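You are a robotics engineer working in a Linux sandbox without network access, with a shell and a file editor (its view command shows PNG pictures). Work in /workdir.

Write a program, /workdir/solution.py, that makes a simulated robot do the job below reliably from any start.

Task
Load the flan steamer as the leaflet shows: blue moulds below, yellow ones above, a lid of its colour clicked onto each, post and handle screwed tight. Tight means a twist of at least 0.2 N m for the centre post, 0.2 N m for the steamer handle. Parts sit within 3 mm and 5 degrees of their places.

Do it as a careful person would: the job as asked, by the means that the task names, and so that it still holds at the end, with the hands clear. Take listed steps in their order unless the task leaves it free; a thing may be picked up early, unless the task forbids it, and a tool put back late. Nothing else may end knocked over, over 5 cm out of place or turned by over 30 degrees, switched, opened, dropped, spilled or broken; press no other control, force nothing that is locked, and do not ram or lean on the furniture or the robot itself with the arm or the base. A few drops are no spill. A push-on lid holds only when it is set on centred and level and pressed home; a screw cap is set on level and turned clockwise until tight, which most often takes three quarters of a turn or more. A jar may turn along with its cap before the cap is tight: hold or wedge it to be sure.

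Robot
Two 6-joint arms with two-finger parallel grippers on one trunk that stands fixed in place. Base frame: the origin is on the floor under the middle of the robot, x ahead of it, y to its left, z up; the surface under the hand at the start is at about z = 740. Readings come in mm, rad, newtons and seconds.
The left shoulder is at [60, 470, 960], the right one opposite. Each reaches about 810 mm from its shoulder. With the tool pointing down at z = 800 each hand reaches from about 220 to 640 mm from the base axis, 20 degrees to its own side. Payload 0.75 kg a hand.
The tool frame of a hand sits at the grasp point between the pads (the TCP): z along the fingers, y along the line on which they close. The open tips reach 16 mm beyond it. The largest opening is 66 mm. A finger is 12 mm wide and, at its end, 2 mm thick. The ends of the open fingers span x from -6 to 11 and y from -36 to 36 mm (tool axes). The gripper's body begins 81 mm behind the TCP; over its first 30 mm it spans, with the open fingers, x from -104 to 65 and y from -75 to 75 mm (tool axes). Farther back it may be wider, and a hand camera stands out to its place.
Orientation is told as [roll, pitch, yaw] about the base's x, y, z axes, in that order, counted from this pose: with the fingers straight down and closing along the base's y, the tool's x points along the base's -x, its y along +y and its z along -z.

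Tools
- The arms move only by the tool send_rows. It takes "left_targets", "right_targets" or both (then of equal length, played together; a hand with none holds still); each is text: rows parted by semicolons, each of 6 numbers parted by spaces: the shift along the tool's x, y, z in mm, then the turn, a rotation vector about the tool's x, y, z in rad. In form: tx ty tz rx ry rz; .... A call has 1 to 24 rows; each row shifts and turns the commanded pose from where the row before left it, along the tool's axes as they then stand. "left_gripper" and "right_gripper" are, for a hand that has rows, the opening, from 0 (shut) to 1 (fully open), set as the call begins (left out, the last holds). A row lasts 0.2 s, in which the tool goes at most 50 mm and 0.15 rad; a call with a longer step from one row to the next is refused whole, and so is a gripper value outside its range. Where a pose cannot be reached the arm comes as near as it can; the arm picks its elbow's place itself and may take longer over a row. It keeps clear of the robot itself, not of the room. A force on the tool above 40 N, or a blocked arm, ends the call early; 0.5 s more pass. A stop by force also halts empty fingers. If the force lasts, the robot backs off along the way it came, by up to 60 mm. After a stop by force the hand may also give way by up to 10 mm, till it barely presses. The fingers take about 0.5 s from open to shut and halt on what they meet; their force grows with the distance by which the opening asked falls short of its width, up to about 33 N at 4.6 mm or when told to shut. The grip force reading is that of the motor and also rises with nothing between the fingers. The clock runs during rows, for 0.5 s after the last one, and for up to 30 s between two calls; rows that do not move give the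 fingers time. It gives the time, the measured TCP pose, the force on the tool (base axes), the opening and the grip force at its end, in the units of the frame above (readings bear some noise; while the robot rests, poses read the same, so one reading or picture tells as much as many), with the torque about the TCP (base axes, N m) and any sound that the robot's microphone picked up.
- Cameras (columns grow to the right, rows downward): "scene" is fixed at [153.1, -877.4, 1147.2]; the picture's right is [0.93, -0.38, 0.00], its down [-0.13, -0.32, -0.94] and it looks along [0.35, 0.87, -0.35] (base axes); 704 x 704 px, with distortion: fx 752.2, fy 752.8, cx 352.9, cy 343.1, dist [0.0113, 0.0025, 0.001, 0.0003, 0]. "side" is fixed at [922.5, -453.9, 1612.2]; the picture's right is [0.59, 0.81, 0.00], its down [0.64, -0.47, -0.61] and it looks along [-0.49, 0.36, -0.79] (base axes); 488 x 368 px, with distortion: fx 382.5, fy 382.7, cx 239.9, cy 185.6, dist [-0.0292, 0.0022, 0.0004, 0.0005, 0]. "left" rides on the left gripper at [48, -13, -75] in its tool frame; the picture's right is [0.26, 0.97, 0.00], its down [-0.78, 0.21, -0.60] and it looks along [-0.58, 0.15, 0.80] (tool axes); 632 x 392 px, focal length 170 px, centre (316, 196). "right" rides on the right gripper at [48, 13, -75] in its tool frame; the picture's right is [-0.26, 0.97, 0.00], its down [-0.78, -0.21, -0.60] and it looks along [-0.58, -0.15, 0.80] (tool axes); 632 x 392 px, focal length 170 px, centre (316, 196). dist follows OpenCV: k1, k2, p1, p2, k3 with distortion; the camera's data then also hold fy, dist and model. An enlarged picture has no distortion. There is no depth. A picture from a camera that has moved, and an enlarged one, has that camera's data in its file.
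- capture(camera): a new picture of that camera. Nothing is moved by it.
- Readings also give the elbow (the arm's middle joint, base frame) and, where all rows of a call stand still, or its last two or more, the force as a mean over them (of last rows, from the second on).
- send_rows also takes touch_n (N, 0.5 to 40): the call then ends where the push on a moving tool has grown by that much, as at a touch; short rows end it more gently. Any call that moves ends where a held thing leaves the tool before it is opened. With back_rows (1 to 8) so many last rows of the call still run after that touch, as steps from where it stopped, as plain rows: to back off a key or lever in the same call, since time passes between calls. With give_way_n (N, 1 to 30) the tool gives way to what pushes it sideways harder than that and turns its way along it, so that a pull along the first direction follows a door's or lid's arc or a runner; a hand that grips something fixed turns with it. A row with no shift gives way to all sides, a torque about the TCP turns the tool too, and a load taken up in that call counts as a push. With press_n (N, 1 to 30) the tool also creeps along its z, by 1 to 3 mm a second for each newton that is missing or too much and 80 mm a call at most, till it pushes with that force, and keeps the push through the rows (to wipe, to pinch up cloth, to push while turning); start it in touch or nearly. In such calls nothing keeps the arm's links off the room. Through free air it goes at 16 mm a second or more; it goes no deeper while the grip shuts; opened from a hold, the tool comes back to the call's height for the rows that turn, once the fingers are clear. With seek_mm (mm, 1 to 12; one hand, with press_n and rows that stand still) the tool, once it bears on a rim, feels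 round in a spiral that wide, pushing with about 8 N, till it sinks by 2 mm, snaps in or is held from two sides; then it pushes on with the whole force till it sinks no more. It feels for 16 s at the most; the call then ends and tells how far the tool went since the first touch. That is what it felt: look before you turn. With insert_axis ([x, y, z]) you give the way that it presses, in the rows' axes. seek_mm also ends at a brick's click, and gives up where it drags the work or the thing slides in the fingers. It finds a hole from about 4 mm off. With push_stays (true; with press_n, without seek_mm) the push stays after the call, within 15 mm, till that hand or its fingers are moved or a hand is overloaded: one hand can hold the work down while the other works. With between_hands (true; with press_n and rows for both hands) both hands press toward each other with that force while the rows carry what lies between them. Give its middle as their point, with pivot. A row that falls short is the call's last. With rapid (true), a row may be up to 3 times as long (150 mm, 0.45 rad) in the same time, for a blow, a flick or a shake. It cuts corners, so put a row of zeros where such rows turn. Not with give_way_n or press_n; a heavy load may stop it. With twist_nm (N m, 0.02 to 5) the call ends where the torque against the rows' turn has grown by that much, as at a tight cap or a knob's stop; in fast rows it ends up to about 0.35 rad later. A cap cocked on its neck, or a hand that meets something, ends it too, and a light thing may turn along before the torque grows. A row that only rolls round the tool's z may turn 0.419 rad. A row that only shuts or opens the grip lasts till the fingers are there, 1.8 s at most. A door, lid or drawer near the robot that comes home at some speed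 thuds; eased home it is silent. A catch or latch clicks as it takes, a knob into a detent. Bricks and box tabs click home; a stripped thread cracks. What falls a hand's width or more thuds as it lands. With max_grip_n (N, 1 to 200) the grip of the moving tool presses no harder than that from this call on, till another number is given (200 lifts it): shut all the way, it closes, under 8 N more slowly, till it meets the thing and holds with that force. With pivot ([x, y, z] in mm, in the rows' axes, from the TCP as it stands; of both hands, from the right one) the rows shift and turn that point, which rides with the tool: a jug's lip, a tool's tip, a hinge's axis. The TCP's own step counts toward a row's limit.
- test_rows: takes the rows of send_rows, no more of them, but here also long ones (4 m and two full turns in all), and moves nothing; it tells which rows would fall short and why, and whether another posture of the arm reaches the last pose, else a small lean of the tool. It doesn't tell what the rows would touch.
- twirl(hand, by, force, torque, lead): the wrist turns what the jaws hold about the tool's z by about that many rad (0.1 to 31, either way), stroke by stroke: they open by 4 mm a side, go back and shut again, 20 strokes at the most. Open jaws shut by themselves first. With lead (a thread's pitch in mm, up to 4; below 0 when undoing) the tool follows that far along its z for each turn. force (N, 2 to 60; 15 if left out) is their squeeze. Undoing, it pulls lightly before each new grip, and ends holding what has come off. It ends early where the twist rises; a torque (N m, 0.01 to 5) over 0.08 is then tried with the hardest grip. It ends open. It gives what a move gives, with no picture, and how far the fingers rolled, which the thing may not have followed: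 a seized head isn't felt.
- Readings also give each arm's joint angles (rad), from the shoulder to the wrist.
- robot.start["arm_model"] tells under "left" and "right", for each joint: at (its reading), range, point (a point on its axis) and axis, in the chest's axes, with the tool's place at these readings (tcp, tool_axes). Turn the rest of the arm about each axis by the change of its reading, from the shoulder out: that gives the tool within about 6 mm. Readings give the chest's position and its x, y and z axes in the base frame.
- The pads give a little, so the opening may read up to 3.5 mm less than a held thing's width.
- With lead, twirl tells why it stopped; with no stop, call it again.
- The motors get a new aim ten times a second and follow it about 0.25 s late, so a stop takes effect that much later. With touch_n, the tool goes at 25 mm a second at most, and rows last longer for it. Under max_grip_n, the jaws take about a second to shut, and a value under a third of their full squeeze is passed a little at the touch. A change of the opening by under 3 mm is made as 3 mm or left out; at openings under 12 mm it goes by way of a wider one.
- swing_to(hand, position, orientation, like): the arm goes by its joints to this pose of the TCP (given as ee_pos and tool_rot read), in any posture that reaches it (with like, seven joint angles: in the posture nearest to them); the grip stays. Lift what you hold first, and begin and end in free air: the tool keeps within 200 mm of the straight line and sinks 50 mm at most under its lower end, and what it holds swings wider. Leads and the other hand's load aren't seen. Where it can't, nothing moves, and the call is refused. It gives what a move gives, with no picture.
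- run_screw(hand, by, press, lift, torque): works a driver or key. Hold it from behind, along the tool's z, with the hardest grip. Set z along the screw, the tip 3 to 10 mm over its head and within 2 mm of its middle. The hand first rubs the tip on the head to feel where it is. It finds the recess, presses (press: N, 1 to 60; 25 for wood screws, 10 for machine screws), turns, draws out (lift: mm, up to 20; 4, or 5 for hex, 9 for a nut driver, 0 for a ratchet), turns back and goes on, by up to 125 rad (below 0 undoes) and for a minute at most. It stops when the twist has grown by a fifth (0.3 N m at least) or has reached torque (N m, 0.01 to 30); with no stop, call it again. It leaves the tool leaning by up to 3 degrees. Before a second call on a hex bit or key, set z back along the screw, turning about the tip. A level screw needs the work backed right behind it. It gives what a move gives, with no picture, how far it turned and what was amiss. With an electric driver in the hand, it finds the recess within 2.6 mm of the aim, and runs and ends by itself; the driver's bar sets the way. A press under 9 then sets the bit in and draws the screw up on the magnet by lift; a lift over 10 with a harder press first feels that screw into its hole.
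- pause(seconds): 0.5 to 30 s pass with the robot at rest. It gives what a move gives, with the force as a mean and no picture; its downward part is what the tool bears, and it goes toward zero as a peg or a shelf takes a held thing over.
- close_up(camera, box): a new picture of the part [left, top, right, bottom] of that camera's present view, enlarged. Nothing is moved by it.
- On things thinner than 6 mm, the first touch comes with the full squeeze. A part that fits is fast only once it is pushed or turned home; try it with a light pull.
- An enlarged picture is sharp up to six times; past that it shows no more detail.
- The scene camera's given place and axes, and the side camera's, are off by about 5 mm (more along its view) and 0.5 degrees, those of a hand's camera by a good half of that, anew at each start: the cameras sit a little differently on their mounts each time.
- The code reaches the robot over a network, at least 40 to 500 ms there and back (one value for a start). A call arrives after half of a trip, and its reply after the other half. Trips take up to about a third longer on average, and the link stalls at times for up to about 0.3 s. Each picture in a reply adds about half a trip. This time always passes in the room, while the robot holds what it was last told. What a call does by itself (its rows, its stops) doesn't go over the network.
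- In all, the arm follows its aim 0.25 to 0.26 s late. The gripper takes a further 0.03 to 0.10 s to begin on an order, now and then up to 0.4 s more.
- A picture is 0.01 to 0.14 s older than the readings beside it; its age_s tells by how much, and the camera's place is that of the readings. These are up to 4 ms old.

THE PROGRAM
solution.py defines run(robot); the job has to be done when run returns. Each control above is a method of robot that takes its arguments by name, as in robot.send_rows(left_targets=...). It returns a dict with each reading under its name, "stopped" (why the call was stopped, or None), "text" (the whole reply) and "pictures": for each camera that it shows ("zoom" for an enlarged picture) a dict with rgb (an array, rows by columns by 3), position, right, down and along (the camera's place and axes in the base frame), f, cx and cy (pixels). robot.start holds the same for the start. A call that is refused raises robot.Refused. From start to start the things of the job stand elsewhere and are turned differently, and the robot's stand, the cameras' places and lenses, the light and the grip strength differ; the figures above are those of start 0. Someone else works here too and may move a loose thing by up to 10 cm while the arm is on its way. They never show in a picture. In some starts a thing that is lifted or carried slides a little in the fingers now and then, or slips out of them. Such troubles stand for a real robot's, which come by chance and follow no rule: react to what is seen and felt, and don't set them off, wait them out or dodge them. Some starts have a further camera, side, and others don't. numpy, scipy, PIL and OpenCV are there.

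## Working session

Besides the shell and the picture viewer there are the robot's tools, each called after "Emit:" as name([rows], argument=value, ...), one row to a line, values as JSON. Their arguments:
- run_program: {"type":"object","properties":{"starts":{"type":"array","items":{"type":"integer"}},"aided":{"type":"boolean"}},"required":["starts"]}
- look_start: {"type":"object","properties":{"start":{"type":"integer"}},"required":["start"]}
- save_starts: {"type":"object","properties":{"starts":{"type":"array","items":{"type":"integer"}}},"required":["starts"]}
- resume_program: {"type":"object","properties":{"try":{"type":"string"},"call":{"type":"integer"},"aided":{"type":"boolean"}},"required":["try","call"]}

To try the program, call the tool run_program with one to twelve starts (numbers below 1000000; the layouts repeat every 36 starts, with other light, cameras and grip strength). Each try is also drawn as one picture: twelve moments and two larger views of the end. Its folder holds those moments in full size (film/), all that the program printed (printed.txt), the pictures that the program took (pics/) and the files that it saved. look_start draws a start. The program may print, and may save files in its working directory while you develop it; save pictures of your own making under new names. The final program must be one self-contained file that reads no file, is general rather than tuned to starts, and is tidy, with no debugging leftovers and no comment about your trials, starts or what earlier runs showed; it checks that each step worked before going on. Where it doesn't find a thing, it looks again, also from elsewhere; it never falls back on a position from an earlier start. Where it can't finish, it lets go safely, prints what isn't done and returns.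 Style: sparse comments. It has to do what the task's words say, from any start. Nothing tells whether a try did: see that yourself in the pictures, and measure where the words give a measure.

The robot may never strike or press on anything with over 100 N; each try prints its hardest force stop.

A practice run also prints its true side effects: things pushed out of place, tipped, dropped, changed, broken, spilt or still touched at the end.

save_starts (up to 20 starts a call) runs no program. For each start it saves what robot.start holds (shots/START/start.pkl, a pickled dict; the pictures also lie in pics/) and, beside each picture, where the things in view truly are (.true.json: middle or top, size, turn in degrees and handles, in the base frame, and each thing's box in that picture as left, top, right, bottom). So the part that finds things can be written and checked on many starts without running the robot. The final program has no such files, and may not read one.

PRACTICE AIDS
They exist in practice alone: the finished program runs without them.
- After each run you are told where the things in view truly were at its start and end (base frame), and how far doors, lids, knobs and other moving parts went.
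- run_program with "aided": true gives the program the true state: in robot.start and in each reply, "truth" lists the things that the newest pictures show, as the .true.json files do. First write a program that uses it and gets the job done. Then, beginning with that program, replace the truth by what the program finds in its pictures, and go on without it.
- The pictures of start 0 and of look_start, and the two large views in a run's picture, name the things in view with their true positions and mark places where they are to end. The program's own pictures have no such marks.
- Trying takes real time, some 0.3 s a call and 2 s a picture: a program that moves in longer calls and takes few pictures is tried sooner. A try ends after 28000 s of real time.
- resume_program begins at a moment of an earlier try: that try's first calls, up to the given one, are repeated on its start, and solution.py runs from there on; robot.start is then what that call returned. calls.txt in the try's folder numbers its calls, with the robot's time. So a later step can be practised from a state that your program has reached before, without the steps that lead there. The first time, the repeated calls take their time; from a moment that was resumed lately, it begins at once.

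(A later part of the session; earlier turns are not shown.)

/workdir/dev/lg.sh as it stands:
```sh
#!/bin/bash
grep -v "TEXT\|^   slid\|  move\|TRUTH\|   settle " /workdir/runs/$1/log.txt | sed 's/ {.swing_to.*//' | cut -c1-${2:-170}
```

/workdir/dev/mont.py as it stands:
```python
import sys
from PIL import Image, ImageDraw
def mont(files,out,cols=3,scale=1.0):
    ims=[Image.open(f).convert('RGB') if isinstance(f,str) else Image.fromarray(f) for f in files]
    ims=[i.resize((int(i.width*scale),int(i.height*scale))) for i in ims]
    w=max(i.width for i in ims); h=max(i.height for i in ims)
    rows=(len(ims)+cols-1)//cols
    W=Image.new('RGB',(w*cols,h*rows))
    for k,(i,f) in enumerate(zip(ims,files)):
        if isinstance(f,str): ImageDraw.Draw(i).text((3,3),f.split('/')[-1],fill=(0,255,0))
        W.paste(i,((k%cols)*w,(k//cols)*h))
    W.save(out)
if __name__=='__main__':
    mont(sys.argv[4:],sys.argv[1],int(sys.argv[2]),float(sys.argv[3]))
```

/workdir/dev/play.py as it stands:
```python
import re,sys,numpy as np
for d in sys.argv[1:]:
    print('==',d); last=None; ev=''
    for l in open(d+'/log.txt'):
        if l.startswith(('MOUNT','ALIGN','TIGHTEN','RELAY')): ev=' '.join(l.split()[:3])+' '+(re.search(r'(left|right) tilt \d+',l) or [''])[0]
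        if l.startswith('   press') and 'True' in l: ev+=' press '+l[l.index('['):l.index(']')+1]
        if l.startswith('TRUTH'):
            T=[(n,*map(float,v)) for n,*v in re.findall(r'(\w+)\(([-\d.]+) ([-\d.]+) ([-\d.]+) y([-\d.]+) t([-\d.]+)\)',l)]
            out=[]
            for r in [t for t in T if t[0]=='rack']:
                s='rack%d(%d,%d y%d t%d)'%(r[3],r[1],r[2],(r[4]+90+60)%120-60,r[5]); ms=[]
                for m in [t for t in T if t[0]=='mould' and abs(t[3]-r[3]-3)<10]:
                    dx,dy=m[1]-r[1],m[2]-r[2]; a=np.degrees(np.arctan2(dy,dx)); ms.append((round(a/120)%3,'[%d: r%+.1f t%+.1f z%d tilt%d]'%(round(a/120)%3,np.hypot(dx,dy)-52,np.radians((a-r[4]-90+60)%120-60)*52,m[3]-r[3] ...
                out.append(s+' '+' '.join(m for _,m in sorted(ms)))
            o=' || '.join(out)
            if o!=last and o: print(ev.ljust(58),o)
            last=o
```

Emit:
run_program(starts=[46,48,49,51,52,54,55,42], aided=true)

```text
start 46: the program ran to its end; ended at 1199 s after 822 calls; force stops 0; side effects: none; picture: runs/026_start46/film.png
truly, at the start (base frame, mm): steamer pan middle [440.0, 180.0, 764.0], turned -90.0 degrees; flan rack middle [483.0, 426.0, 750.0], turned -96.0 degrees; flan mould middle [297.0, 309.0, 762.0], turned -71.0 degrees; flan mould middle [309.0, -57.0, 762.0], turned -93.0 degrees; flan mould middle [505.0, 618.0, 762.0], turned 120.0 degrees; flan rack middle [531.0, -68.0, 750.0], turned -9.0 degrees; flan mould middle [301.0, 63.0, 762.0], turned -179.0 degrees; flan mould middle [302.0, 400.0, 762.0], turned -13.0 degrees; flan mould middle [347.0, -198.0, 762.0], turned 98.0 degrees; flan lid middle [412.0, -299.0, 752.0], turned 74.0 degrees; flan lid middle [323.0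, 534.0, 752.0], turned 57.0 degrees; flan lid middle [529.0, -304.0, 752.0], turned -32.0 degrees; centre post middle [600.0, 219.0, 803.0], turned -76.0 degrees; flan lid middle [311.0, 653.0, 752.0], turned 83.0 degrees; flan lid middle [700.0, -207.0, 752.0], turned -45.0 degrees; flan lid middle [707.0, 575.0, 752.0], turned 82.0 degrees
truly, at the end (base frame, mm): steamer pan middle [438.0, 182.0, 764.0], turned -91.0 degrees; flan rack middle [438.0, 180.0, 856.0], turned -79.0 degrees; flan mould middle [410.0, 136.0, 783.0], turned -80.0 degrees; flan mould middle [412.0, 227.0, 783.0], turned -67.0 degrees; flan mould middle [488.0, 181.0, 783.0], turned 67.0 degrees; flan rack middle [438.0, 182.0, 768.0], turned 29.0 degrees; flan mould middle [421.0, 131.0, 871.0], turned -157.0 degrees; flan mould middle [487.0, 191.0, 871.0], turned -13.0 degrees; flan mould middle [403.0, 218.0, 871.0], turned -173.0 degrees; flan lid middle [412.0, 227.0, 813.0], turned 113.0 degrees; flan lid middle [488.0, 181.0, 813.0], turned 5.0 degrees; flan lid middle [410.0, 136.0, 813.0], turned -14.0 degrees; centre post middle [438.0, 182.0, 827.0], turned -118.0 degrees; flan lid middle [487.0, 191.0, 900.0], turned 32.0 degrees; flan lid middle [421.0, 131.0, 901.0], turned -2.0 degrees; flan lid middle [403.0, 218.0, 901.0], turned 93.0 degrees
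While setting a blue mould in its place: the blue mould is not where it was.
A rack stands turned by 14 degrees from the leaflet's picture.
The steamer is loaded. t 1198.7 calls 822

start 48: the program ran to its end; ended at 1150 s after 727 calls; force stops 0; side effects: none; picture: runs/026_start48/film.png
truly, at the start (base frame, mm): steamer pan middle [440.0, 80.0, 764.0], turned -90.0 degrees; flan rack middle [581.0, 307.0, 750.0], turned 92.0 degrees; flan mould middle [339.0, 330.0, 762.0], turned 2.0 degrees; flan mould middle [324.0, -166.0, 762.0], turned -118.0 degrees; flan mould middle [433.0, 273.0, 762.0], turned 124.0 degrees; flan rack middle [647.0, -141.0, 750.0], turned 1.0 degrees; flan mould middle [454.0, -132.0, 762.0], turned 151.0 degrees; flan mould middle [347.0, 421.0, 762.0], turned 103.0 degrees; flan mould middle [330.0, -286.0, 762.0], turned -99.0 degrees; flan lid middle [436.0, -293.0, 752.0], turned 136.0 degrees; flan lid middle [456.0, 475.0, 752.0], turned -167.0 degrees; flan lid middle [614.0, -283.0, 752.0], turned -67.0 degrees; centre post middle [614.0, 114.0, 803.0], turned -86.0 degrees; flan lid middle [475.0, 573.0, 752.0], turned 116.0 degrees; flan lid middle [518.0, -418.0, 752.0], turned 57.0 degrees; flan lid middle [625.0, 501.0, 752.0], turned 67.0 degrees
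truly, at the end (base frame, mm): steamer pan middle [439.0, 80.0, 764.0], turned -90.0 degrees; flan rack middle [440.0, 80.0, 856.0], turned 31.0 degrees; flan mould middle [413.0, 124.0, 783.0], turned -23.0 degrees; flan mould middle [417.0, 35.0, 783.0], turned -112.0 degrees; flan mould middle [489.0, 83.0, 783.0], turned 110.0 degrees; flan rack middle [440.0, 80.0, 768.0], turned 32.0 degrees; flan mould middle [414.0, 124.0, 871.0], turned 139.0 degrees; flan mould middle [490.0, 80.0, 871.0], turned 68.0 degrees; flan mould middle [414.0, 34.0, 871.0], turned -48.0 degrees; flan lid middle [489.0, 83.0, 813.0], turned -180.0 degrees; flan lid middle [413.0, 124.0, 813.0], turned 140.0 degrees; flan lid middle [417.0, 35.0, 813.0], turned -26.0 degrees; centre post middle [439.0, 80.0, 827.0], turned -126.0 degrees; flan lid middle [414.0, 124.0, 900.0], turned 49.0 degrees; flan lid middle [414.0, 34.0, 900.0], turned 124.0 degrees; flan lid middle [490.0, 80.0, 901.0], turned 24.0 degrees
While setting a blue mould in its place: the blue mould slipped out of the fingers.
While setting a blue lid in its place: the blue lid is not where it was.
While setting a post in its place: the post slipped out of the fingers.
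The steamer is loaded. t 1149.2 calls 727

start 49: the program ran to its end; ended at 458 s after 424 calls; force stops 0; side effects: flan coffee lid1 is still touched; picture: runs/026_start49/film.png
truly, at the start (base frame, mm): steamer pan middle [440.0, 80.0, 764.0], turned -90.0 degrees; flan rack middle [495.0, 319.0, 750.0], turned -65.0 degrees; flan mould middle [311.0, 236.0, 762.0], turned -97.0 degrees; flan mould middle [447.0, -380.0, 762.0], turned 76.0 degrees; flan mould middle [501.0, 596.0, 762.0], turned 159.0 degrees; flan rack middle [588.0, -193.0, 750.0], turned -89.0 degrees; flan mould middle [348.0, -162.0, 762.0], turned 15.0 degrees; flan mould middle [406.0, 585.0, 762.0], turned 177.0 degrees; flan mould middle [306.0, -262.0, 762.0], turned -82.0 degrees; flan lid middle [349.0, -347.0, 752.0], turned -171.0 degrees; flan lid middle [503.0, 487.0, 752.0], turned -75.0 degrees; flan lid middle [675.0, -391.0, 752.0], turned 115.0 degrees; centre post middle [642.0, 140.0, 803.0], turned -98.0 degrees; flan lid middle [748.0, 470.0, 752.0], turned 172.0 degrees; flan lid middle [442.0, -169.0, 752.0], turned -110.0 degrees; flan lid middle [740.0, 321.0, 752.0], turned -149.0 degrees
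truly, at the end (base frame, mm): steamer pan middle [440.0, 80.0, 764.0], turned -90.0 degrees; flan rack middle [495.0, 319.0, 750.0], turned -65.0 degrees; flan mould middle [415.0, 123.0, 784.0], turned -92.0 degrees; flan mould middle [415.0, 34.0, 783.0], turned 118.0 degrees; flan mould middle [492.0, 80.0, 784.0], turned 98.0 degrees; flan rack middle [440.0, 79.0, 768.0], turned -90.0 degrees; flan mould middle [348.0, -162.0, 762.0], turned 15.0 degrees; flan mould middle [406.0, 585.0, 762.0], turned 177.0 degrees; flan mould middle [306.0, -262.0, 762.0], turned -82.0 degrees; flan lid middle [492.0, 80.0, 813.0], turned -111.0 degrees; flan lid middle [415.0, 122.0, 814.0], turned -115.0 degrees; flan lid middle [415.0, 34.0, 813.0], turned 162.0 degrees; centre post middle [642.0, 140.0, 803.0], turned -98.0 degrees; flan lid middle [748.0, 470.0, 752.0], turned 172.0 degrees; flan lid middle [442.0, -169.0, 752.0], turned -110.0 degrees; flan lid middle [740.0, 321.0, 752.0], turned -149.0 degrees
While setting a blue lid in its place: the blue lid doesn't go into its place.
While setting a blue lid in its place: the blue lid doesn't go into its place.
While setting a blue lid in its place: the blue lid doesn't go into its place.
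While setting a blue lid in its place: the blue lid doesn't go into its place.
stopped

start 51: the program ran to its end; ended at 841 s after 712 calls; force stops 0; side effects: none; picture: runs/026_start51/film.png
truly, at the start (base frame, mm): steamer pan middle [440.0, 80.0, 764.0], turned -90.0 degrees; flan rack middle [489.0, 362.0, 750.0], turned -79.0 degrees; flan mould middle [295.0, 217.0, 762.0], turned -92.0 degrees; flan mould middle [317.0, -203.0, 762.0], turned 60.0 degrees; flan mould middle [324.0, 406.0, 762.0], turned -23.0 degrees; flan rack middle [501.0, -157.0, 750.0], turned -3.0 degrees; flan mould middle [296.0, -45.0, 762.0], turned -82.0 degrees; flan mould middle [321.0, 300.0, 762.0], turned -3.0 degrees; flan mould middle [307.0, -304.0, 762.0], turned 4.0 degrees; flan lid middle [671.0, -232.0, 752.0], turned -161.0 degrees; flan lid middle [698.0, 359.0, 752.0], turned 174.0 degrees; flan lid middle [646.0, -335.0, 752.0], turned 119.0 degrees; centre post middle [607.0, 91.0, 803.0], turned -103.0 degrees; flan lid middle [409.0, 530.0, 752.0], turned 32.0 degrees; flan lid middle [487.0, -400.0, 752.0], turned 100.0 degrees; flan lid middle [665.0, 526.0, 752.0], turned -89.0 degrees
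truly, at the end (base frame, mm): steamer pan middle [438.0, 81.0, 764.0], turned -90.0 degrees; flan rack middle [437.0, 80.0, 856.0], turned -89.0 degrees; flan mould middle [411.0, 124.0, 783.0], turned -102.0 degrees; flan mould middle [414.0, 36.0, 783.0], turned 74.0 degrees; flan mould middle [488.0, 84.0, 783.0], turned -49.0 degrees; flan rack middle [439.0, 81.0, 768.0], turned 33.0 degrees; flan mould middle [412.0, 125.0, 871.0], turned -74.0 degrees; flan mould middle [488.0, 83.0, 871.0], turned -9.0 degrees; flan mould middle [411.0, 35.0, 871.0], turned 57.0 degrees; flan lid middle [488.0, 84.0, 813.0], turned -149.0 degrees; flan lid middle [411.0, 124.0, 813.0], turned 113.0 degrees; flan lid middle [414.0, 36.0, 813.0], turned 164.0 degrees; centre post middle [438.0, 81.0, 827.0], turned -144.0 degrees; flan lid middle [488.0, 83.0, 900.0], turned -36.0 degrees; flan lid middle [411.0, 35.0, 900.0], turned 128.0 degrees; flan lid middle [412.0, 125.0, 900.0], turned -154.0 degrees
While setting a blue lid in its place: the blue lid doesn't go into its place.
While setting a blue lid in its place: the left hand can't reach [ 380. -132.  770.].
The steamer is loaded. t 840.8 calls 712

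start 52: the program ran to its end; ended at 786 s after 647 calls; force stops 0; side effects: none; picture: runs/026_start52/film.png
truly, at the start (base frame, mm): steamer pan middle [440.0, 80.0, 764.0], turned -90.0 degrees; flan rack middle [518.0, 318.0, 750.0], turned -3.0 degrees; flan mould middle [376.0, 246.0, 762.0], turned -96.0 degrees; flan mould middle [360.0, -172.0, 762.0], turned 36.0 degrees; flan mould middle [354.0, 408.0, 762.0], turned -66.0 degrees; flan rack middle [580.0, -135.0, 750.0], turned 92.0 degrees; flan mould middle [357.0, -82.0, 762.0], turned -104.0 degrees; flan mould middle [297.0, 278.0, 762.0], turned -81.0 degrees; flan mould middle [388.0, -290.0, 762.0], turned 137.0 degrees; flan lid middle [350.0, -385.0, 752.0], turned 84.0 degrees; flan lid middle [472.0, 508.0, 752.0], turned 115.0 degrees; flan lid middle [556.0, -298.0, 752.0], turned 80.0 degrees; centre post middle [595.0, 98.0, 803.0], turned -76.0 degrees; flan lid middle [364.0, 566.0, 752.0], turned 137.0 degrees; flan lid middle [478.0, -398.0, 752.0], turned 25.0 degrees; flan lid middle [603.0, 468.0, 752.0], turned -169.0 degrees
truly, at the end (base frame, mm): steamer pan middle [439.0, 81.0, 764.0], turned -90.0 degrees; flan rack middle [440.0, 81.0, 856.0], turned 30.0 degrees; flan mould middle [490.0, 81.0, 783.0], turned -106.0 degrees; flan mould middle [414.0, 34.0, 783.0], turned 58.0 degrees; flan mould middle [412.0, 125.0, 783.0], turned -101.0 degrees; flan rack middle [439.0, 81.0, 768.0], turned 151.0 degrees; flan mould middle [414.0, 125.0, 871.0], turned -121.0 degrees; flan mould middle [489.0, 81.0, 871.0], turned -81.0 degrees; flan mould middle [412.0, 35.0, 871.0], turned -168.0 degrees; flan lid middle [490.0, 81.0, 813.0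], turned 141.0 degrees; flan lid middle [412.0, 125.0, 813.0], turned 70.0 degrees; flan lid middle [414.0, 34.0, 813.0], turned 131.0 degrees; centre post middle [439.0, 81.0, 827.0], turned -110.0 degrees; flan lid middle [489.0, 81.0, 901.0], turned 74.0 degrees; flan lid middle [412.0, 35.0, 901.0], turned 90.0 degrees; flan lid middle [414.0, 125.0, 901.0], turned 127.0 degrees
The steamer is loaded. t 785.4 calls 647

start 54: the program ran to its end; ended at 984 s after 695 calls; force stops 0; side effects: none; picture: runs/026_start54/film.png
truly, at the start (base frame, mm): steamer pan middle [440.0, 80.0, 764.0], turned -90.0 degrees; flan rack middle [467.0, 293.0, 750.0], turned 89.0 degrees; flan mould middle [288.0, 236.0, 762.0], turned -94.0 degrees; flan mould middle [661.0, -226.0, 762.0], turned -15.0 degrees; flan mould middle [297.0, 434.0, 762.0], turned 171.0 degrees; flan rack middle [486.0, -168.0, 750.0], turned 5.0 degrees; flan mould middle [351.0, -91.0, 762.0], turned -87.0 degrees; flan mould middle [323.0, 315.0, 762.0], turned -85.0 degrees; flan mould middle [330.0, -320.0, 762.0], turned 26.0 degrees; flan lid middle [307.0, -413.0, 752.0], turned 74.0 degrees; flan lid middle [493.0, 489.0, 752.0], turned 12.0 degrees; flan lid middle [521.0, -391.0, 752.0], turned 164.0 degrees; centre post middle [591.0, 139.0, 803.0], turned -94.0 degrees; flan lid middle [367.0, 554.0, 752.0], turned -171.0 degrees; flan lid middle [332.0, -202.0, 752.0], turned -95.0 degrees; flan lid middle [704.0, 366.0, 752.0], turned 81.0 degrees
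truly, at the end (base frame, mm): steamer pan middle [439.0, 81.0, 764.0], turned -90.0 degrees; flan rack middle [440.0, 82.0, 856.0], turned 29.0 degrees; flan mould middle [490.0, 83.0, 783.0], turned -95.0 degrees; flan mould middle [414.0, 35.0, 783.0], turned 18.0 degrees; flan mould middle [414.0, 124.0, 783.0], turned 90.0 degrees; flan rack middle [440.0, 81.0, 768.0], turned 32.0 degrees; flan mould middle [489.0, 81.0, 871.0], turned -69.0 degrees; flan mould middle [413.0, 128.0, 871.0], turned -100.0 degrees; flan mould middle [410.0, 37.0, 871.0], turned 74.0 degrees; flan lid middle [490.0, 83.0, 813.0], turned 146.0 degrees; flan lid middle [414.0, 124.0, 813.0], turned -44.0 degrees; flan lid middle [414.0, 35.0, 813.0], turned -149.0 degrees; centre post middle [439.0, 81.0, 827.0], turned -135.0 degrees; flan lid middle [489.0, 81.0, 901.0], turned 135.0 degrees; flan lid middle [410.0, 37.0, 900.0], turned -112.0 degrees; flan lid middle [413.0, 128.0, 900.0], turned 58.0 degrees
While setting a blue mould in its place: a yellow mould has been moved.
While setting a rack in its place: the rack is not where it was.
While setting a yellow mould in its place: the yellow mould is not where it was.
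The steamer is loaded. t 984.0 calls 695

start 55: the program ran to its end; ended at 867 s after 642 calls; force stops 0; side effects: none; picture: runs/026_start55/film.png
truly, at the start (base frame, mm): steamer pan middle [440.0, 130.0, 764.0], turned -90.0 degrees; flan rack middle [520.0, 373.0, 750.0], turned -71.0 degrees; flan mould middle [316.0, 292.0, 762.0], turned -105.0 degrees; flan mould middle [347.0, -112.0, 762.0], turned -73.0 degrees; flan mould middle [330.0, 627.0, 762.0], turned 141.0 degrees; flan rack middle [569.0, -113.0, 750.0], turned -98.0 degrees; flan mould middle [303.0, 82.0, 762.0], turned -89.0 degrees; flan mould middle [370.0, 383.0, 762.0], turned -92.0 degrees; flan mould middle [370.0, -249.0, 762.0], turned 123.0 degrees; flan lid middle [325.0, -354.0, 752.0], turned 102.0 degrees; flan lid middle [484.0, 554.0, 752.0], turned -88.0 degrees; flan lid middle [625.0, -303.0, 752.0], turned -28.0 degrees; centre post middle [591.0, 166.0, 803.0], turned -76.0 degrees; flan lid middle [358.0, 477.0, 752.0], turned -11.0 degrees; flan lid middle [507.0, -305.0, 752.0], turned 92.0 degrees; flan lid middle [697.0, 459.0, 752.0], turned -151.0 degrees
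truly, at the end (base frame, mm): steamer pan middle [438.0, 131.0, 764.0], turned -90.0 degrees; flan rack middle [438.0, 131.0, 856.0], turned -90.0 degrees; flan mould middle [489.0, 131.0, 783.0], turned -106.0 degrees; flan mould middle [411.0, 86.0, 783.0], turned 66.0 degrees; flan rack middle [438.0, 130.0, 768.0], turned -91.0 degrees; flan mould middle [488.0, 132.0, 871.0], turned -101.0 degrees; flan mould middle [412.0, 177.0, 871.0], turned -118.0 degrees; flan mould middle [411.0, 86.0, 871.0], turned 109.0 degrees; flan lid middle [411.0, 177.0, 813.0], turned 147.0 degrees; flan lid middle [489.0, 131.0, 813.0], turned -134.0 degrees; flan lid middle [411.0, 86.0, 813.0], turned 14.0 degrees; centre post middle [438.0, 131.0, 827.0], turned -107.0 degrees; flan lid middle [488.0, 132.0, 901.0], turned -43.0 degrees; flan lid middle [411.0, 86.0, 901.0], turned 101.0 degrees; flan lid middle [412.0, 177.0, 901.0], turned 173.0 degrees; steamer handle middle [438.0, 131.0, 904.0], turned -106.0 degrees
While setting a blue lid in its place: the left hand can't reach [ 320. -145.  771.].
The steamer is loaded. t 866.7 calls 642

start 42: the program ran to its end; ended at 1000 s after 599 calls; force stops 0; side effects: none; picture: runs/026_start42/film.png
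truly, at the start (base frame, mm): steamer pan middle [440.0, 80.0, 764.0], turned -90.0 degrees; flan rack middle [495.0, 319.0, 750.0], turned -65.0 degrees; flan mould middle [297.0, 142.0, 762.0], turned -99.0 degrees; flan mould middle [423.0, -96.0, 762.0], turned 3.0 degrees; flan mould middle [572.0, 497.0, 762.0], turned 72.0 degrees; flan rack middle [578.0, -163.0, 750.0], turned 165.0 degrees; flan mould middle [328.0, -125.0, 762.0], turned -87.0 degrees; flan mould middle [321.0, 353.0, 762.0], turned -66.0 degrees; flan mould middle [405.0, -277.0, 762.0], turned -169.0 degrees; flan lid middle [304.0, -333.0, 752.0], turned 25.0 degrees; flan lid middle [445.0, 548.0, 752.0], turned 109.0 degrees; flan lid middle [688.0, -328.0, 752.0], turned 159.0 degrees; centre post middle [583.0, 97.0, 803.0], turned -92.0 degrees; flan lid middle [348.0, 541.0, 752.0], turned -177.0 degrees; flan lid middle [507.0, -388.0, 752.0], turned -133.0 degrees; flan lid middle [667.0, 473.0, 752.0], turned -111.0 degrees
truly, at the end (base frame, mm): steamer pan middle [437.0, 81.0, 764.0], turned -91.0 degrees; flan rack middle [436.0, 80.0, 856.0], turned -92.0 degrees; flan mould middle [488.0, 83.0, 783.0], turned -88.0 degrees; flan mould middle [411.0, 35.0, 783.0], turned 12.0 degrees; flan mould middle [409.0, 126.0, 783.0], turned 27.0 degrees; flan rack middle [435.0, 81.0, 768.0], turned 151.0 degrees; flan mould middle [414.0, 128.0, 871.0], turned -77.0 degrees; flan mould middle [487.0, 79.0, 871.0], turned -84.0 degrees; flan mould middle [408.0, 36.0, 871.0], turned -163.0 degrees; flan lid middle [409.0, 126.0, 813.0], turned 89.0 degrees; flan lid middle [488.0, 83.0, 813.0], turned 56.0 degrees; flan lid middle [411.0, 35.0, 813.0], turned -165.0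 degrees; centre post middle [437.0, 81.0, 827.0], turned -133.0 degrees; flan lid middle [487.0, 79.0, 901.0], turned 94.0 degrees; flan lid middle [408.0, 36.0, 900.0], turned -96.0 degrees; flan lid middle [414.0, 128.0, 900.0], turned -163.0 degrees
The steamer is loaded. t 998.5 calls 599
```

```bash
cd /workdir/dev; ./lg.sh 026_start49 | awk '/MOUNT blue lid/{c++} c>=2' | head -150
```

```text
MOUNT blue lid [302.6 -66.7 740.7] left tilt 15.0 [ 0.   0.  40.3]
  v115 sight blue lid | [303.4 -55.6 740.8] lean 0.5 yaw 40.1 sh 0.93 n 158
  v116 sight blue lid | [302.6 -55.2 741.3] lean 0.1 yaw 40.1 sh 0.87 n 189
gripped blue lid 14.8 33.1
  v117 held blue lid | [304.1 -54.3 765.4] lean 0.1 yaw 40.2 sh 0.91 n 133
  v118 held blue lid | [507.1  75.4 830.2] lean 1.4 yaw 64.4 sh 0.96 n 129
  v119 family rack | [447.1  91.6 759.6] lean 0.7 yaw 1.1 sh 0.72 n 240
  v120 settled | [447.5  91.9 760. ] lean 0.8 yaw 0.7 sh 0.89 n 237
   off [  8.3 -16.6  27.6   0.4  -2.2]
  v121 held blue lid | [498.8  92.  808.9] lean 1.3 yaw 66.4 sh 0.93 n 115
  v122 family rack | [447.8  91.7 759.1] lean 0.7 yaw 0.1 sh 0.91 n 195
   off [-0.3  0.9  7.   1.7  0.2]
  v123 held blue lid | [501.2  90.8 812.4] lean 0.3 yaw 65.1 sh 0.92 n 128
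  v124 family rack | [446.8  91.6 758.6] lean 0.6 yaw 0.1 sh 0.84 n 242
   off [ 3.2 -0.2 10.9  0.5 -1. ]
  v125 held blue lid | [499.   91.2 810.2] lean 0.4 yaw 64.9 sh 0.97 n 112
  v126 family rack | [447.2  91.  759.3] lean 0.4 yaw 0.0 sh 0.90 n 196
   off [ 0.8  0.8  7.9  0.8 -0.6]
  v127 held blue lid | [498.3  91.9 809.1] lean 0.6 yaw 64.9 sh 0.94 n 116
  v128 family rack | [447.4  91.  759.1] lean 0.4 yaw 0.1 sh 0.90 n 196
   off [-0.1  1.4  7.   0.9 -0.8]
   down 0 [0.7 0.5 0.5] [-0.1, -0.5, 4.1]
  v129 held blue lid | [499.1  90.9 802.7] lean 0.3 yaw 64.8 sh 0.97 n 115
  v130 family rack | [447.3  91.4 759.5] lean 0.6 yaw 0.1 sh 0.95 n 205
   off [ 0.6  0.2  0.3  0.7 -0.7]
   press 8 [ 0.3 -0.1 -1.5] [6.3, -5.3, 11.3] False
   press 15 [-0.   0.7 -1.7] [2.8, -2.2, 16.7] False
   press 21 [-0.1  3.4 -3.8] [5.8, -3.0, 19.5] False
   press 26 [-1.4  5.1 -6. ] [1.1, 0.3, 24.9] True
MARK setting a blue lid in its place call 268 t 300.6
MOUNT blue lid [505.5 496.3 740.3] left tilt 15.0 [ 0.   0.  40.3]
  v131 sight blue lid | [501.8 498.1 739.4] lean 0.1 yaw 0.0 sh 0.99 n 159
  v132 sight blue lid | [501.4 498.1 739.6] lean 0.4 yaw -0.0 sh 0.99 n 200
gripped blue lid 14.8 33.5
  v133 held blue lid | [504.2 495.8 765.6] lean 0.9 yaw 0.2 sh 1.00 n 125
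  v134 held blue lid | [422.  132.5 825.8] lean 0.6 yaw -49.7 sh 0.96 n 98
  v135 family rack | [446.6  90.4 758.7] lean 0.0 yaw 2.1 sh 0.78 n 240
   off [ 3.9 -0.3 23.8  0.6 -0.2]
  v136 held blue lid | [418.2 134.1 810.4] lean 0.6 yaw -47.3 sh 0.95 n 95
  v137 family rack | [446.7  89.1 755.3] lean 2.2 yaw 2.3 sh 0.78 n 195
   off [-0.7  1.2 12.6  0.8 -1.3]
  v138 held blue lid | [419.3 132.7 807.5] lean 2.1 yaw -47.4 sh 0.92 n 92
  v139 family rack | [446.6  89.1 755. ] lean 2.1 yaw 2.3 sh 0.76 n 193
  v140 settled | [446.6  89.5 755.4] lean 2.0 yaw 2.2 sh 0.69 n 216
   off [-0.  -2.3  9.2 -1.4 -2. ]
  v141 held blue lid | [418.  132.4 808. ] lean 2.3 yaw -47.7 sh 0.89 n 99
  v142 family rack | [446.2  89.8 756.6] lean 2.7 yaw 2.5 sh 0.70 n 223
   off [-1.4 -2.9  8.4 -1.7 -1.8]
  v143 held blue lid | [417.2 134.5 807.9] lean 2.0 yaw -47.8 sh 0.93 n 97
  v144 family rack | [446.2  88.4 756.5] lean 1.8 yaw 2.1 sh 0.79 n 196
   off [-1.6  0.6  8.6 -1.  -0.7]
   down 0 [ 1.1 -1.1  2.3] [-1.2, 0.9, 7.5]
   down 0 [ 0.6 -1.6  2.3] [-0.3, -1.1, 7.6]
   down 1 [ 3.  -3.3  3. ] [-0.3, -1.0, 8.8]
   down 2 [1.8 0.5 2.6] [0.5, -0.6, 5.8]
   down 3 [-0.3  0.4  2.1] [-0.1, 1.8, 4.3]
   down 4 [-1.   0.2  1.2] [-3.3, 3.4, 6.0]
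  v145 held blue lid | [417.8 135.1 801.4] lean 0.5 yaw -47.5 sh 0.89 n 95
  v146 family rack | [446.   89.7 755.8] lean 1.7 yaw 1.9 sh 0.76 n 202
   off [-0.8 -0.2  3.   0.5 -1.6]
   down 5 [-0.5 -2.2  3.5] [-0.8, 0.3, 6.2]
   down 6 [ 3.5 -3.8  4.7] [-4.2, 4.9, 5.8]
TROUBLE the blue lid doesn't go into its place
  v147 held blue lid | [420.2 132.7 849.8] lean 1.2 yaw -48.6 sh 0.92 n 97
  v148 held blue lid | [325.1 228.4 796. ] lean 0.2 yaw -60.1 sh 0.96 n 128
   touch 7 9.45 [1.5, -0.6, 2.7]
   touch 1 0.92 [1.4, 1.0, 2.3]
   touch -4 0.97 [-1.5, 3.2, 14.7]
MARK setting a blue lid in its place call 313 t 347.3
MOUNT blue lid [326.  227.2 741. ] left tilt 10.0 [ 0.   0.  40.3]
  v149 sight blue lid | [327.9 227.1 740.3] lean 0.5 yaw -59.9 sh 0.99 n 151
  v150 sight blue lid | [328.4 226.9 739.9] lean 0.6 yaw -60.0 sh 0.88 n 192
gripped blue lid 15.0 32.6
  v151 held blue lid | [328.6 228.2 766.1] lean 0.2 yaw -60.1 sh 0.94 n 127
  v152 held blue lid | [417.  134.5 820.4] lean 1.8 yaw -57.6 sh 0.88 n 104
  v153 family rack | [445.2  90.8 759.1] lean 1.0 yaw 2.3 sh 0.72 n 182
  v154 settled | [445.2  90.9 759.5] lean 0.9 yaw 2.3 sh 0.70 n 177
   off [ 0.6 -0.8 18.4 -1.  -0.3]
  v155 held blue lid | [415.9 136.9 811.1] lean 0.5 yaw -57.5 sh 0.84 n 98
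  v156 family rack | [445.8  90.8 756.9] lean 2.3 yaw 2.0 sh 0.78 n 182
   off [-3.1  1.9 10.2 -1.  -2.6]
  v157 held blue lid | [417.3 135.3 810.3] lean 2.3 yaw -58.0 sh 0.87 n 101
  v158 family rack | [445.9  88.9 754.5] lean 2.8 yaw 2.0 sh 0.82 n 179
   off [-1.5  1.2 13.  -1.2 -1.3]
  v159 held blue lid | [419.  134.3 806. ] lean 2.0 yaw -57.1 sh 0.85 n 98
  v160 family rack | [445.9  88.9 754.8] lean 2.5 yaw 2.1 sh 0.83 n 184
   off [ 0.7  0.2  8.7 -1.2 -2.5]
   down 0 [ 0.4 -0.2  3.7] [-3.3, 3.5, 11.6]
   down 1 [ 4.  -2.   4.6] [-2.9, 1.0, 12.7]
   down 2 [ 3.8 -1.1  4.4] [-1.6, -0.2, 10.3]
   down 3 [0.6 0.3 3.4] [-4.8, 5.9, 11.3]
   down 4 [ 1.5 -1.8  3.9] [0.1, 0.8, 12.3]
   down 5 [ 3.4 -3.9  4.3] [1.0, -0.2, 12.9]
   down 6 [ 1.5 -4.4  4.1] [-0.7, 0.6, 10.8]
TROUBLE the blue lid doesn't go into its place
  v161 held blue lid | [419.2 130.9 848.2] lean 0.9 yaw -58.2 sh 0.92 n 101
  v162 held blue lid | [323.4 227.5 794.5] lean 0.7 yaw -59.7 sh 0.95 n 128
   touch 7 7.92 [0.6, -1.1, 2.9]
   touch 1 0.74 [0.1, -1.4, 5.4]
   touch -4 0.58 [-8.2, 8.3, 16.7]
MARK setting a blue lid in its place call 354 t 388.3
MOUNT blue lid [324.2 226.5 740.6] left tilt 10.0 [ 0.   0.  40.3]
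  v163 sight blue lid | [326.4 226.8 740. ] lean 0.4 yaw -60.1 sh 0.98 n 150
  v164 sight blue lid | [327.  226.5 739.9] lean 0.4 yaw -60.2 sh 0.88 n 190
gripped blue lid 14.7 33.6
  v165 held blue lid | [328.5 227.6 767. ] lean 0.1 yaw -60.7 sh 0.94 n 124
  v166 held blue lid | [418.  133.1 821.3] lean 2.7 yaw -57.4 sh 0.90 n 102
  v167 family rack | [445.3  90.9 758.4] lean 0.8 yaw 2.4 sh 0.70 n 209
   off [ 1.8 -1.8 20.1 -2.2 -0.4]
  v168 held blue lid | [415.6 134.8 811.3] lean 0.6 yaw -57.7 sh 0.85 n 96
  v169 family rack | [446.3  89.6 755.2] lean 2.5 yaw 1.9 sh 0.84 n 179
   off [-3.6  0.8 12.4 -1.  -2.7]
  v170 held blue lid | [418.2 133.4 809.5] lean 2.4 yaw -57.8 sh 0.87 n 98
  v171 family rack | [446.2  89.3 754.7] lean 3.1 yaw 2.1 sh 0.78 n 176
   off [-1.  -0.8 11.5 -2.  -1.8]
  v172 held blue lid | [418.4 132.9 807.9] lean 3.3 yaw -57.1 sh 0.88 n 96
  v173 family rack | [445.9  88.8 755. ] lean 2.9 yaw 2.0 sh 0.83 n 179
   off [-0.4 -0.8  9.6 -2.7 -1.2]
  v174 held blue lid | [418.3 133.8 807.8] lean 3.3 yaw -57.0 sh 0.86 n 95
  v175 family rack | [446.9  89.3 755.4] lean 2.7 yaw 2.1 sh 0.82 n 180
   off [-1.2 -0.3  9.1 -3.  -1.5]
   down 0 [-0.5  0.1  2.9] [-2.6, 2.9, 11.0]
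   down 1 [1.8 0.2 3.4] [-2.2, 1.1, 9.8]
   down 2 [2.2 0.9 2.2] [1.1, 0.4, 8.9]
   down 3 [ 1.7 -0.7  2.7] [-5.7, 6.4, 6.6]
   down 4 [-0.6 -0.7  3. ] [0.6, 1.4, 7.2]
   down 5 [ 0.3 -2.1  2.4] [-0.4, 0.7, 10.9]
   down 6 [ 2.4 -2.3  3.4] [-1.8, 0.5, 10.1]
TROUBLE the blue lid doesn't go into its place
  v176 held blue lid | [422.7 133.3 848. ] lean 2.7 yaw -58.0 sh 0.96 n 98
  v177 held blue lid | [325.  226.8 793.3] lean 1.8 yaw -60.4 sh 0.95 n 125
   touch 7 6.22 [-0.3, -1.2, 2.2]
   touch 1 1.69 [-0.3, -1.6, 2.7]
   touch -4 0.7 [-4.4, 4.7, 17.8]
MARK setting a blue lid in its place call 397 t 430.0
MOUNT blue lid [324.5 227.8 740.7] left tilt 10.0 [ 0.   0.  40.3]
  v178 sight blue lid | [326.6 228.  740.7] lean 0.5 yaw -59.8 sh 0.98 n 147
  v179 sight blue lid | [325.5 228.9 740.9] lean 0.1 yaw -59.8 sh 0.93 n 192
gripped blue lid 14.7 32.9
  v180 held blue lid | [326.5 229.4 765.6] lean 0.0 yaw -60.1 sh 0.95 n 126
  v181 held blue lid | [419.2 135.8 817.4] lean 2.7 yaw -57.6 sh 0.91 n 93
  v182 family rack | [446.2  89.9 754.5] lean 3.7 yaw 1.5 sh 0.87 n 153
   off [-1.2  1.2 18.7 -3.5 -2.7]
  v183 held blue lid | [420.5 134.9 806.3] lean 3.6 yaw -57.6 sh 0.87 n 98
  v184 family rack | [446.8  89.2 754.4] lean 2.7 yaw 1.6 sh 0.84 n 172
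   off [ 0.8  0.4  8.9 -2.2 -0.1]
   down 0 [ 1.5 -0.7  3.5] [0.6, 1.6, 12.6]
   down 0 [ 1.6 -0.3  3.5] [1.4, 0.1, 11.4]
   down 1 [ 3.  -1.7  5. ] [-6.6, 5.9, 7.7]
   down 2 [ 3.8 -1.6  4.8] [-7.0, 5.9, 7.0]
```

```bash
cd /workdir/dev; ./lg.sh 026_start46 | grep -n "ALIGN\|left to turn\|TIGHTEN\|twists\|stroke\|TROUBLE\|MOUNT\|RELAY" | cut -c1-200; python play.py ../runs/026_start46 | cut -c1-250 | tail -22
```

```text
56:RELAY rack [533.  -79.9 740.9] right [456.  -57.4 740. ]
68:MOUNT rack [457.1 -56.1 739.8] left tilt 25.0 [ 0.  0. 18.]
92:ALIGN 13.07 0
97:   left to turn 0.85
100:ALIGN 1.12 1
102:MOUNT blue mould [287.5 -61.8 739.7] left tilt 15.0 [-26.  45.   3.]
104:TROUBLE the blue mould is not where it was
115:MOUNT blue mould [ 270.3 -114.3  739.2] left tilt 15.0 [-26.  45.   3.]
143:MOUNT blue mould [501.6 613.  741.2] left tilt 15.0 [52.  0.  3.]
171:MOUNT blue mould [283.6 298.9 737.6] left tilt 10.0 [-26. -45.   3.]
200:MOUNT blue lid [ 530.4 -308.3  740.4] right tilt 35.0 [ 0.   0.  40.3]
234:RELAY blue lid [ 393.8 -303.1  737.5] right [396. -93. 740.]
244:MOUNT blue lid [397.1 -90.7 741.6] left tilt 20.0 [ 0.   0.  40.3]
274:MOUNT blue lid [324.4 525.2 739.2] left tilt 5.0 [ 0.   0.  40.3]
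303:ALIGN -0.36 0
305:MOUNT post [594.1 209.4 753.4] left tilt 15.0 [ 0.  0. 24.]
336:TIGHTEN left 0.0 2.75
341:   stroke 5.5 -2.73 [0.14, 0.05, 0.1] [-2.3  0.8 60.9] None
343:   stroke 11.0 -2.74 [0.39, -0.08, 0.08] [-1.9  0.5 59.8] None
345:   stroke 16.5 -2.72 [0.15, -0.02, 0.11] [-4.1  1.5 58. ] None
347:   stroke 22.0 0.01 [0.2, -0.07, -0.26] [-1.2  0.9 58.4] stopped in row 8 (left hand): the torque grew by the amount asked; the commanded pose is now the measured one
349:   twists [0.38, 0.48, 0.52, 0.32, 0.5, 0.27, 0.45]
351:RELAY handle [615.4 132.2 753.2] left [528.  -21.7 740. ]
362:MOUNT rack [474.2 419.4 743.2] left tilt 15.0 [ 0.  0. 68.]
387:ALIGN 33.86 0
392:   left to turn 0.93
394:   left to turn 0.24
397:ALIGN -0.09 1
399:RELAY yellow mould [ 327.5 -202.4  739.1] right [ 324.  -128.7  740. ]
409:MOUNT yellow mould [ 325.9 -126.2  741.1] left tilt 20.0 [-26.  45.   3.]
438:MOUNT yellow mould [285.8  56.7 739.8] left tilt 15.0 [-26. -45.   3.]
459:MOUNT yellow mould [296.1 386.8 741.7] left tilt 5.0 [52.  0.  3.]
480:MOUNT yellow lid [ 686.2 -222.5  736. ] right tilt 40.0 [ 0.   0.  40.3]
510:MOUNT yellow lid [708.2 565.8 739.4] left tilt 20.0 [ 0.   0.  40.3]
535:MOUNT yellow lid [308.4 642.6 741. ] left tilt 10.0 [ 0.   0.  40.3]
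564:ALIGN 36.3 0
572:   left to turn 4.85
575:   left to turn 3.18
578:   left to turn 1.81
581:   left to turn 1.07
585:ALIGN -20.91 1
591:   left to turn -2.95
593:   left to turn -0.62
597:ALIGN 33.12 2
605:   left to turn 8.52
608:   left to turn 4.58
611:   left to turn 4.1
613:   left to turn 3.8
617:ALIGN -18.79 3
624:   left to turn -4.33
626:   left to turn 0.13
630:ALIGN 37.77 4
640:   left to turn 8.15
643:   left to turn 5.1
646:   left to turn 4.02
648:   left to turn 3.37
652:ALIGN -13.81 5
654:MOUNT handle [528.4 -23.  741.1] left tilt 30.0 [ 0.  0. 24.]
688:TIGHTEN left 0.0 2.75
696:   stroke 5.5 -2.74 [0.2, -0.06, 0.11] [-1.2 -0.1 64.6] None
698:   stroke 11.0 -2.73 [0.3, -0.12, 0.12] [-1.4  0.4 63.2] None
700:   stroke 16.5 -2.74 [0.36, -0.06, 0.11] [-1.2 -0.1 62.8] None
702:   stroke 22.0 0.01 [0.18, -0.11, -0.19] [ 0.5 -1.8 61.4] stopped in row 8 (left hand): the torque grew by the amount asked; the commanded pose is now the measured one
704:   twists [0.36, 0.32, 0.41]
MOUNT blue lid right tilt 35 press [-7.7 -8.6 -5.4]        rack758(441,180 y-1 t0) [0: r-1.0 t-1.1 z3 tilt0] [1: r-0.9 t+1.4 z3 tilt0] [2: r+0.5 t+0.0 z3 tilt0]
RELAY blue lid                                             rack758(441,181 y-2 t0) [0: r+0.1 t-1.2 z3 tilt0] [1: r-1.4 t+1.5 z3 tilt0] [2: r+2.4 t-0.2 z3 tilt0]
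MOUNT blue lid left tilt 20 press [-9.3  7.7 -8.5]         rack758(441,181 y-2 t0) [0: r+0.1 t-1.2 z3 tilt0] [1: r-1.9 t+0.6 z3 tilt1] [2: r+2.4 t-0.2 z3 tilt0]
MOUNT blue lid left tilt 5 press [-2.1  2.3 -4.7]          rack758(442,180 y-1 t0) [0: r-3.0 t+0.9 z3 tilt1] [1: r+1.0 t+2.6 z3 tilt0] [2: r+1.9 t-0.3 z3 tilt0]
ALIGN -0.36 0                                              rack758(441,180 y0 t0) [0: r-2.0 t+0.0 z3 tilt0] [1: r+0.5 t+0.9 z3 tilt0] [2: r+1.3 t-0.4 z3 tilt0]
MOUNT post [594.1 left tilt 15                             rack758(441,181 y0 t0) [0: r-2.0 t-1.0 z3 tilt0] [1: r+0.2 t+2.2 z3 tilt0] [2: r+2.7 t-0.7 z3 tilt0]
RELAY handle [615.4                                        rack758(439,182 y-1 t0) [0: r-2.0 t-0.1 z3 tilt0] [1: r+0.5 t+1.8 z3 tilt0] [2: r+1.9 t-0.3 z3 tilt0]
MOUNT rack [474.2 left tilt 15                             rack846(437,180 y-36 t0)  || rack758(439,182 y-1 t0) [0: r-2.0 t-0.1 z3 tilt0] [1: r+0.5 t+1.8 z3 tilt0] [2: r+1.9 t-0.3 z3 tilt0]
ALIGN 33.86 0                                              rack846(438,180 y-3 t0)  || rack758(439,182 y-1 t0) [0: r-2.0 t-0.1 z3 tilt0] [1: r-0.4 t+2.3 z3 tilt0] [2: r+1.9 t-0.3 z3 tilt0]
ALIGN -0.09 1                                              rack846(438,180 y-3 t0)  || rack758(439,182 y-1 t0) [0: r-2.0 t-0.1 z3 tilt0] [1: r+0.5 t+1.8 z3 tilt0] [2: r+1.9 t-0.3 z3 tilt0]
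MOUNT yellow mould left tilt 20                            rack839(438,180 y-3 t4) [1: r+2.6 t-0.8 z4 tilt4] || rack758(439,182 y-1 t0) [0: r-2.0 t-0.1 z3 tilt0] [1: r+0.5 t+1.8 z3 tilt0] [2: r+1.9 t-0.3 z3 tilt0]
MOUNT yellow mould left tilt 15                            rack842(438,180 y-2 t3) [1: r+2.1 t-0.4 z4 tilt3] [2: r-1.5 t-1.5 z4 tilt3] || rack758(439,182 y-1 t0) [0: r-2.0 t-0.1 z3 tilt0] [1: r+0.5 t+1.8 z3 tilt0] [2: r+1.9 t-0.3 z3 tilt0]
MOUNT yellow mould left tilt 5                             rack846(438,180 y-2 t0) [0: r-1.0 t+0.8 z3 tilt0] [1: r+1.7 t-1.3 z3 tilt0] [2: r-2.1 t-0.7 z3 tilt0] || rack758(439,182 y-1 t0) [0: r-2.0 t-0.1 z3 tilt0] [1: r+0.5 t+1.8 z3 tilt0] [2: r+1.9 
MOUNT yellow lid right tilt 40 press [-5.1 -7.  -4.5]      rack846(438,180 y-2 t0) [0: r-1.0 t-0.2 z3 tilt0] [1: r+1.7 t-1.3 z3 tilt0] [2: r-2.1 t-0.7 z3 tilt0] || rack758(439,182 y-1 t0) [0: r-2.0 t-0.1 z3 tilt0] [1: r+0.5 t+1.8 z3 tilt0] [2: r+1.9 
MOUNT yellow lid left tilt 20 press [-6.6  4.9 -6.4]       rack846(438,181 y-1 t0) [0: r-1.0 t-0.1 z3 tilt0] [1: r+1.2 t-0.9 z3 tilt0] [2: r+0.5 t+0.0 z3 tilt0] || rack758(439,182 y-1 t0) [0: r-2.0 t-0.1 z3 tilt0] [1: r-0.4 t+2.3 z3 tilt0] [2: r+1.9 
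MOUNT yellow lid left tilt 10 press [ 2.2  4.8 -5.9]       rack845(438,180 y1 t1) [0: r-1.0 t+1.1 z3 tilt1] [1: r+1.3 t-0.5 z4 tilt1] [2: r+0.4 t+0.4 z4 tilt1] || rack758(439,182 y-1 t0) [0: r-2.0 t-0.1 z3 tilt0] [1: r-0.4 t+2.3 z3 tilt0] [2: r+1.9 t
ALIGN 36.3 0                                               rack845(437,180 y16 t0) [0: r-0.8 t+0.9 z4 tilt0] [1: r+0.3 t+0.5 z4 tilt1] [2: r+0.2 t+1.7 z4 tilt0] || rack758(439,182 y-1 t0) [0: r-2.0 t-0.1 z3 tilt0] [1: r-0.4 t+2.3 z3 tilt0] [2: r+1.9 
ALIGN -20.91 1                                             rack846(437,181 y2 t0) [0: r-0.9 t+1.2 z3 tilt0] [1: r+0.4 t-3.2 z3 tilt1] [2: r-0.1 t+0.4 z3 tilt0] || rack758(439,182 y-1 t0) [0: r-2.0 t-0.1 z3 tilt0] [1: r-0.4 t+2.3 z3 tilt0] [2: r+1.9 t
ALIGN 33.12 2                                              rack845(438,180 y15 t0) [0: r-1.7 t+2.1 z4 tilt0] [1: r+1.0 t+0.7 z3 tilt1] [2: r-1.0 t-0.9 z4 tilt0] || rack758(439,182 y-1 t0) [0: r-2.0 t-0.1 z3 tilt0] [1: r-0.4 t+2.3 z3 tilt0] [2: r+1.9 
ALIGN -18.79 3                                             rack846(438,180 y-2 t0) [0: r-1.0 t+1.8 z3 tilt0] [1: r-1.0 t-2.2 z3 tilt0] [2: r-0.4 t+0.4 z3 tilt0] || rack758(439,182 y-1 t0) [0: r-2.0 t-0.1 z3 tilt0] [1: r-0.4 t+2.3 z3 tilt0] [2: r+1.9 
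ALIGN 37.77 4                                              rack846(438,180 y12 t0) [0: r-1.6 t+1.6 z3 tilt0] [1: r-0.3 t+0.6 z3 tilt1] [2: r-0.5 t-0.1 z3 tilt0] || rack758(439,182 y-1 t0) [0: r-2.0 t-0.1 z3 tilt0] [1: r-0.4 t+2.3 z3 tilt0] [2: r+1.9 
ALIGN -13.81 5                                             rack846(438,180 y12 t0) [0: r-1.6 t+1.6 z3 tilt0] [1: r-0.3 t+0.6 z3 tilt0] [2: r-0.5 t-0.1 z3 tilt0] || rack758(439,182 y-1 t0) [0: r-2.0 t-0.1 z3 tilt0] [1: r-0.4 t+2.3 z3 tilt0] [2: r+1.9 
```

```bash
cd /workdir/dev; ./lg.sh 026_start46 | sed -n 560,566p; ./lg.sh 026_start46 | sed -n 582,586p;  python play.py ../runs/026_start49 | cut -c1-200 | tail -8; cd ../runs/026_start49; python ../../dev/mont.py ../../dev/m.png 2 1 v135.jpg v137.jpg v146.jpg v171.jpg v182.jpg v184.jpg
```

```text
   press 21 [ 2.2  4.8 -5.9] [2.5, -0.8, 20.4] True
MARK setting a yellow lid in its place call 676 t 976.0
  v322 family rack | [427.7 170.  845. ] lean 0.4 yaw 0.1 sh 0.80 n 519
  v323 settled | [428.1 169.9 844.2] lean 0.5 yaw -0.1 sh 0.87 n 517
ALIGN 36.3 0
  v324 family rack | [428.8 169.7 845. ] lean 0.4 yaw 0.2 sh 0.84 n 483
  v325 settled | [428.8 169.9 845. ] lean 0.2 yaw 0.4 sh 0.82 n 486
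MARK turning the rack call 694 t 999.6
  v336 family rack | [428.5 170.3 844. ] lean 0.3 yaw 16.6 sh 0.86 n 541
  v337 settled | [428.7 170.2 843.8] lean 0.5 yaw 16.6 sh 0.86 n 541
ALIGN -20.91 1
  v338 family rack | [428.5 170.2 845.5] lean 0.5 yaw 16.6 sh 0.84 n 524
MOUNT blue mould left tilt 15                              rack758(440,80 y0 t0) [0: r-1.0 t+1.0 z3 tilt0] [2: r-1.0 t+1.7 z3 tilt0]
MOUNT blue mould left tilt 15                              rack758(440,80 y0 t0) [0: r-1.0 t+1.0 z3 tilt0] [1: r-0.4 t+1.4 z3 tilt0] [2: r-0.5 t+0.9 z3 tilt0]
MOUNT blue lid right tilt 20 press [-2.7 -4.8 -4.3]        rack756(440,79 y0 t1) [0: r-1.0 t+2.0 z5 tilt1] [1: r+1.0 t+1.7 z5 tilt1] [2: r-1.4 t+0.4 z4 tilt1]
RELAY blue lid                                             rack758(440,80 y0 t0) [0: r-1.0 t+1.0 z3 tilt0] [1: r-0.4 t+1.4 z3 tilt0] [2: r+0.4 t+1.3 z3 tilt0]
MOUNT blue lid left tilt 15 press [-1.4  5.1 -6. ]         rack758(440,80 y0 t0) [0: r+0.0 t+0.0 z3 tilt0] [1: r-0.4 t+1.4 z3 tilt0] [2: r+0.4 t+1.3 z3 tilt0]
MOUNT blue lid left tilt 15                                rack758(440,79 y2 t0) [0: r-0.8 t+2.3 z3 tilt0] [1: r-0.0 t-1.8 z3 tilt0] [2: r-0.1 t+0.4 z3 tilt0]
MOUNT blue lid left tilt 10                                rack758(440,79 y2 t0) [0: r-0.9 t+1.2 z3 tilt0] [1: r+0.2 t+0.4 z3 tilt0] [2: r-0.1 t+0.4 z3 tilt0]
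MOUNT blue lid left tilt 10                                rack758(440,79 y1 t0) [0: r+0.0 t+1.1 z3 tilt0] [1: r-0.0 t-0.9 z3 tilt0] [2: r-0.1 t+1.3 z3 tilt0]
```

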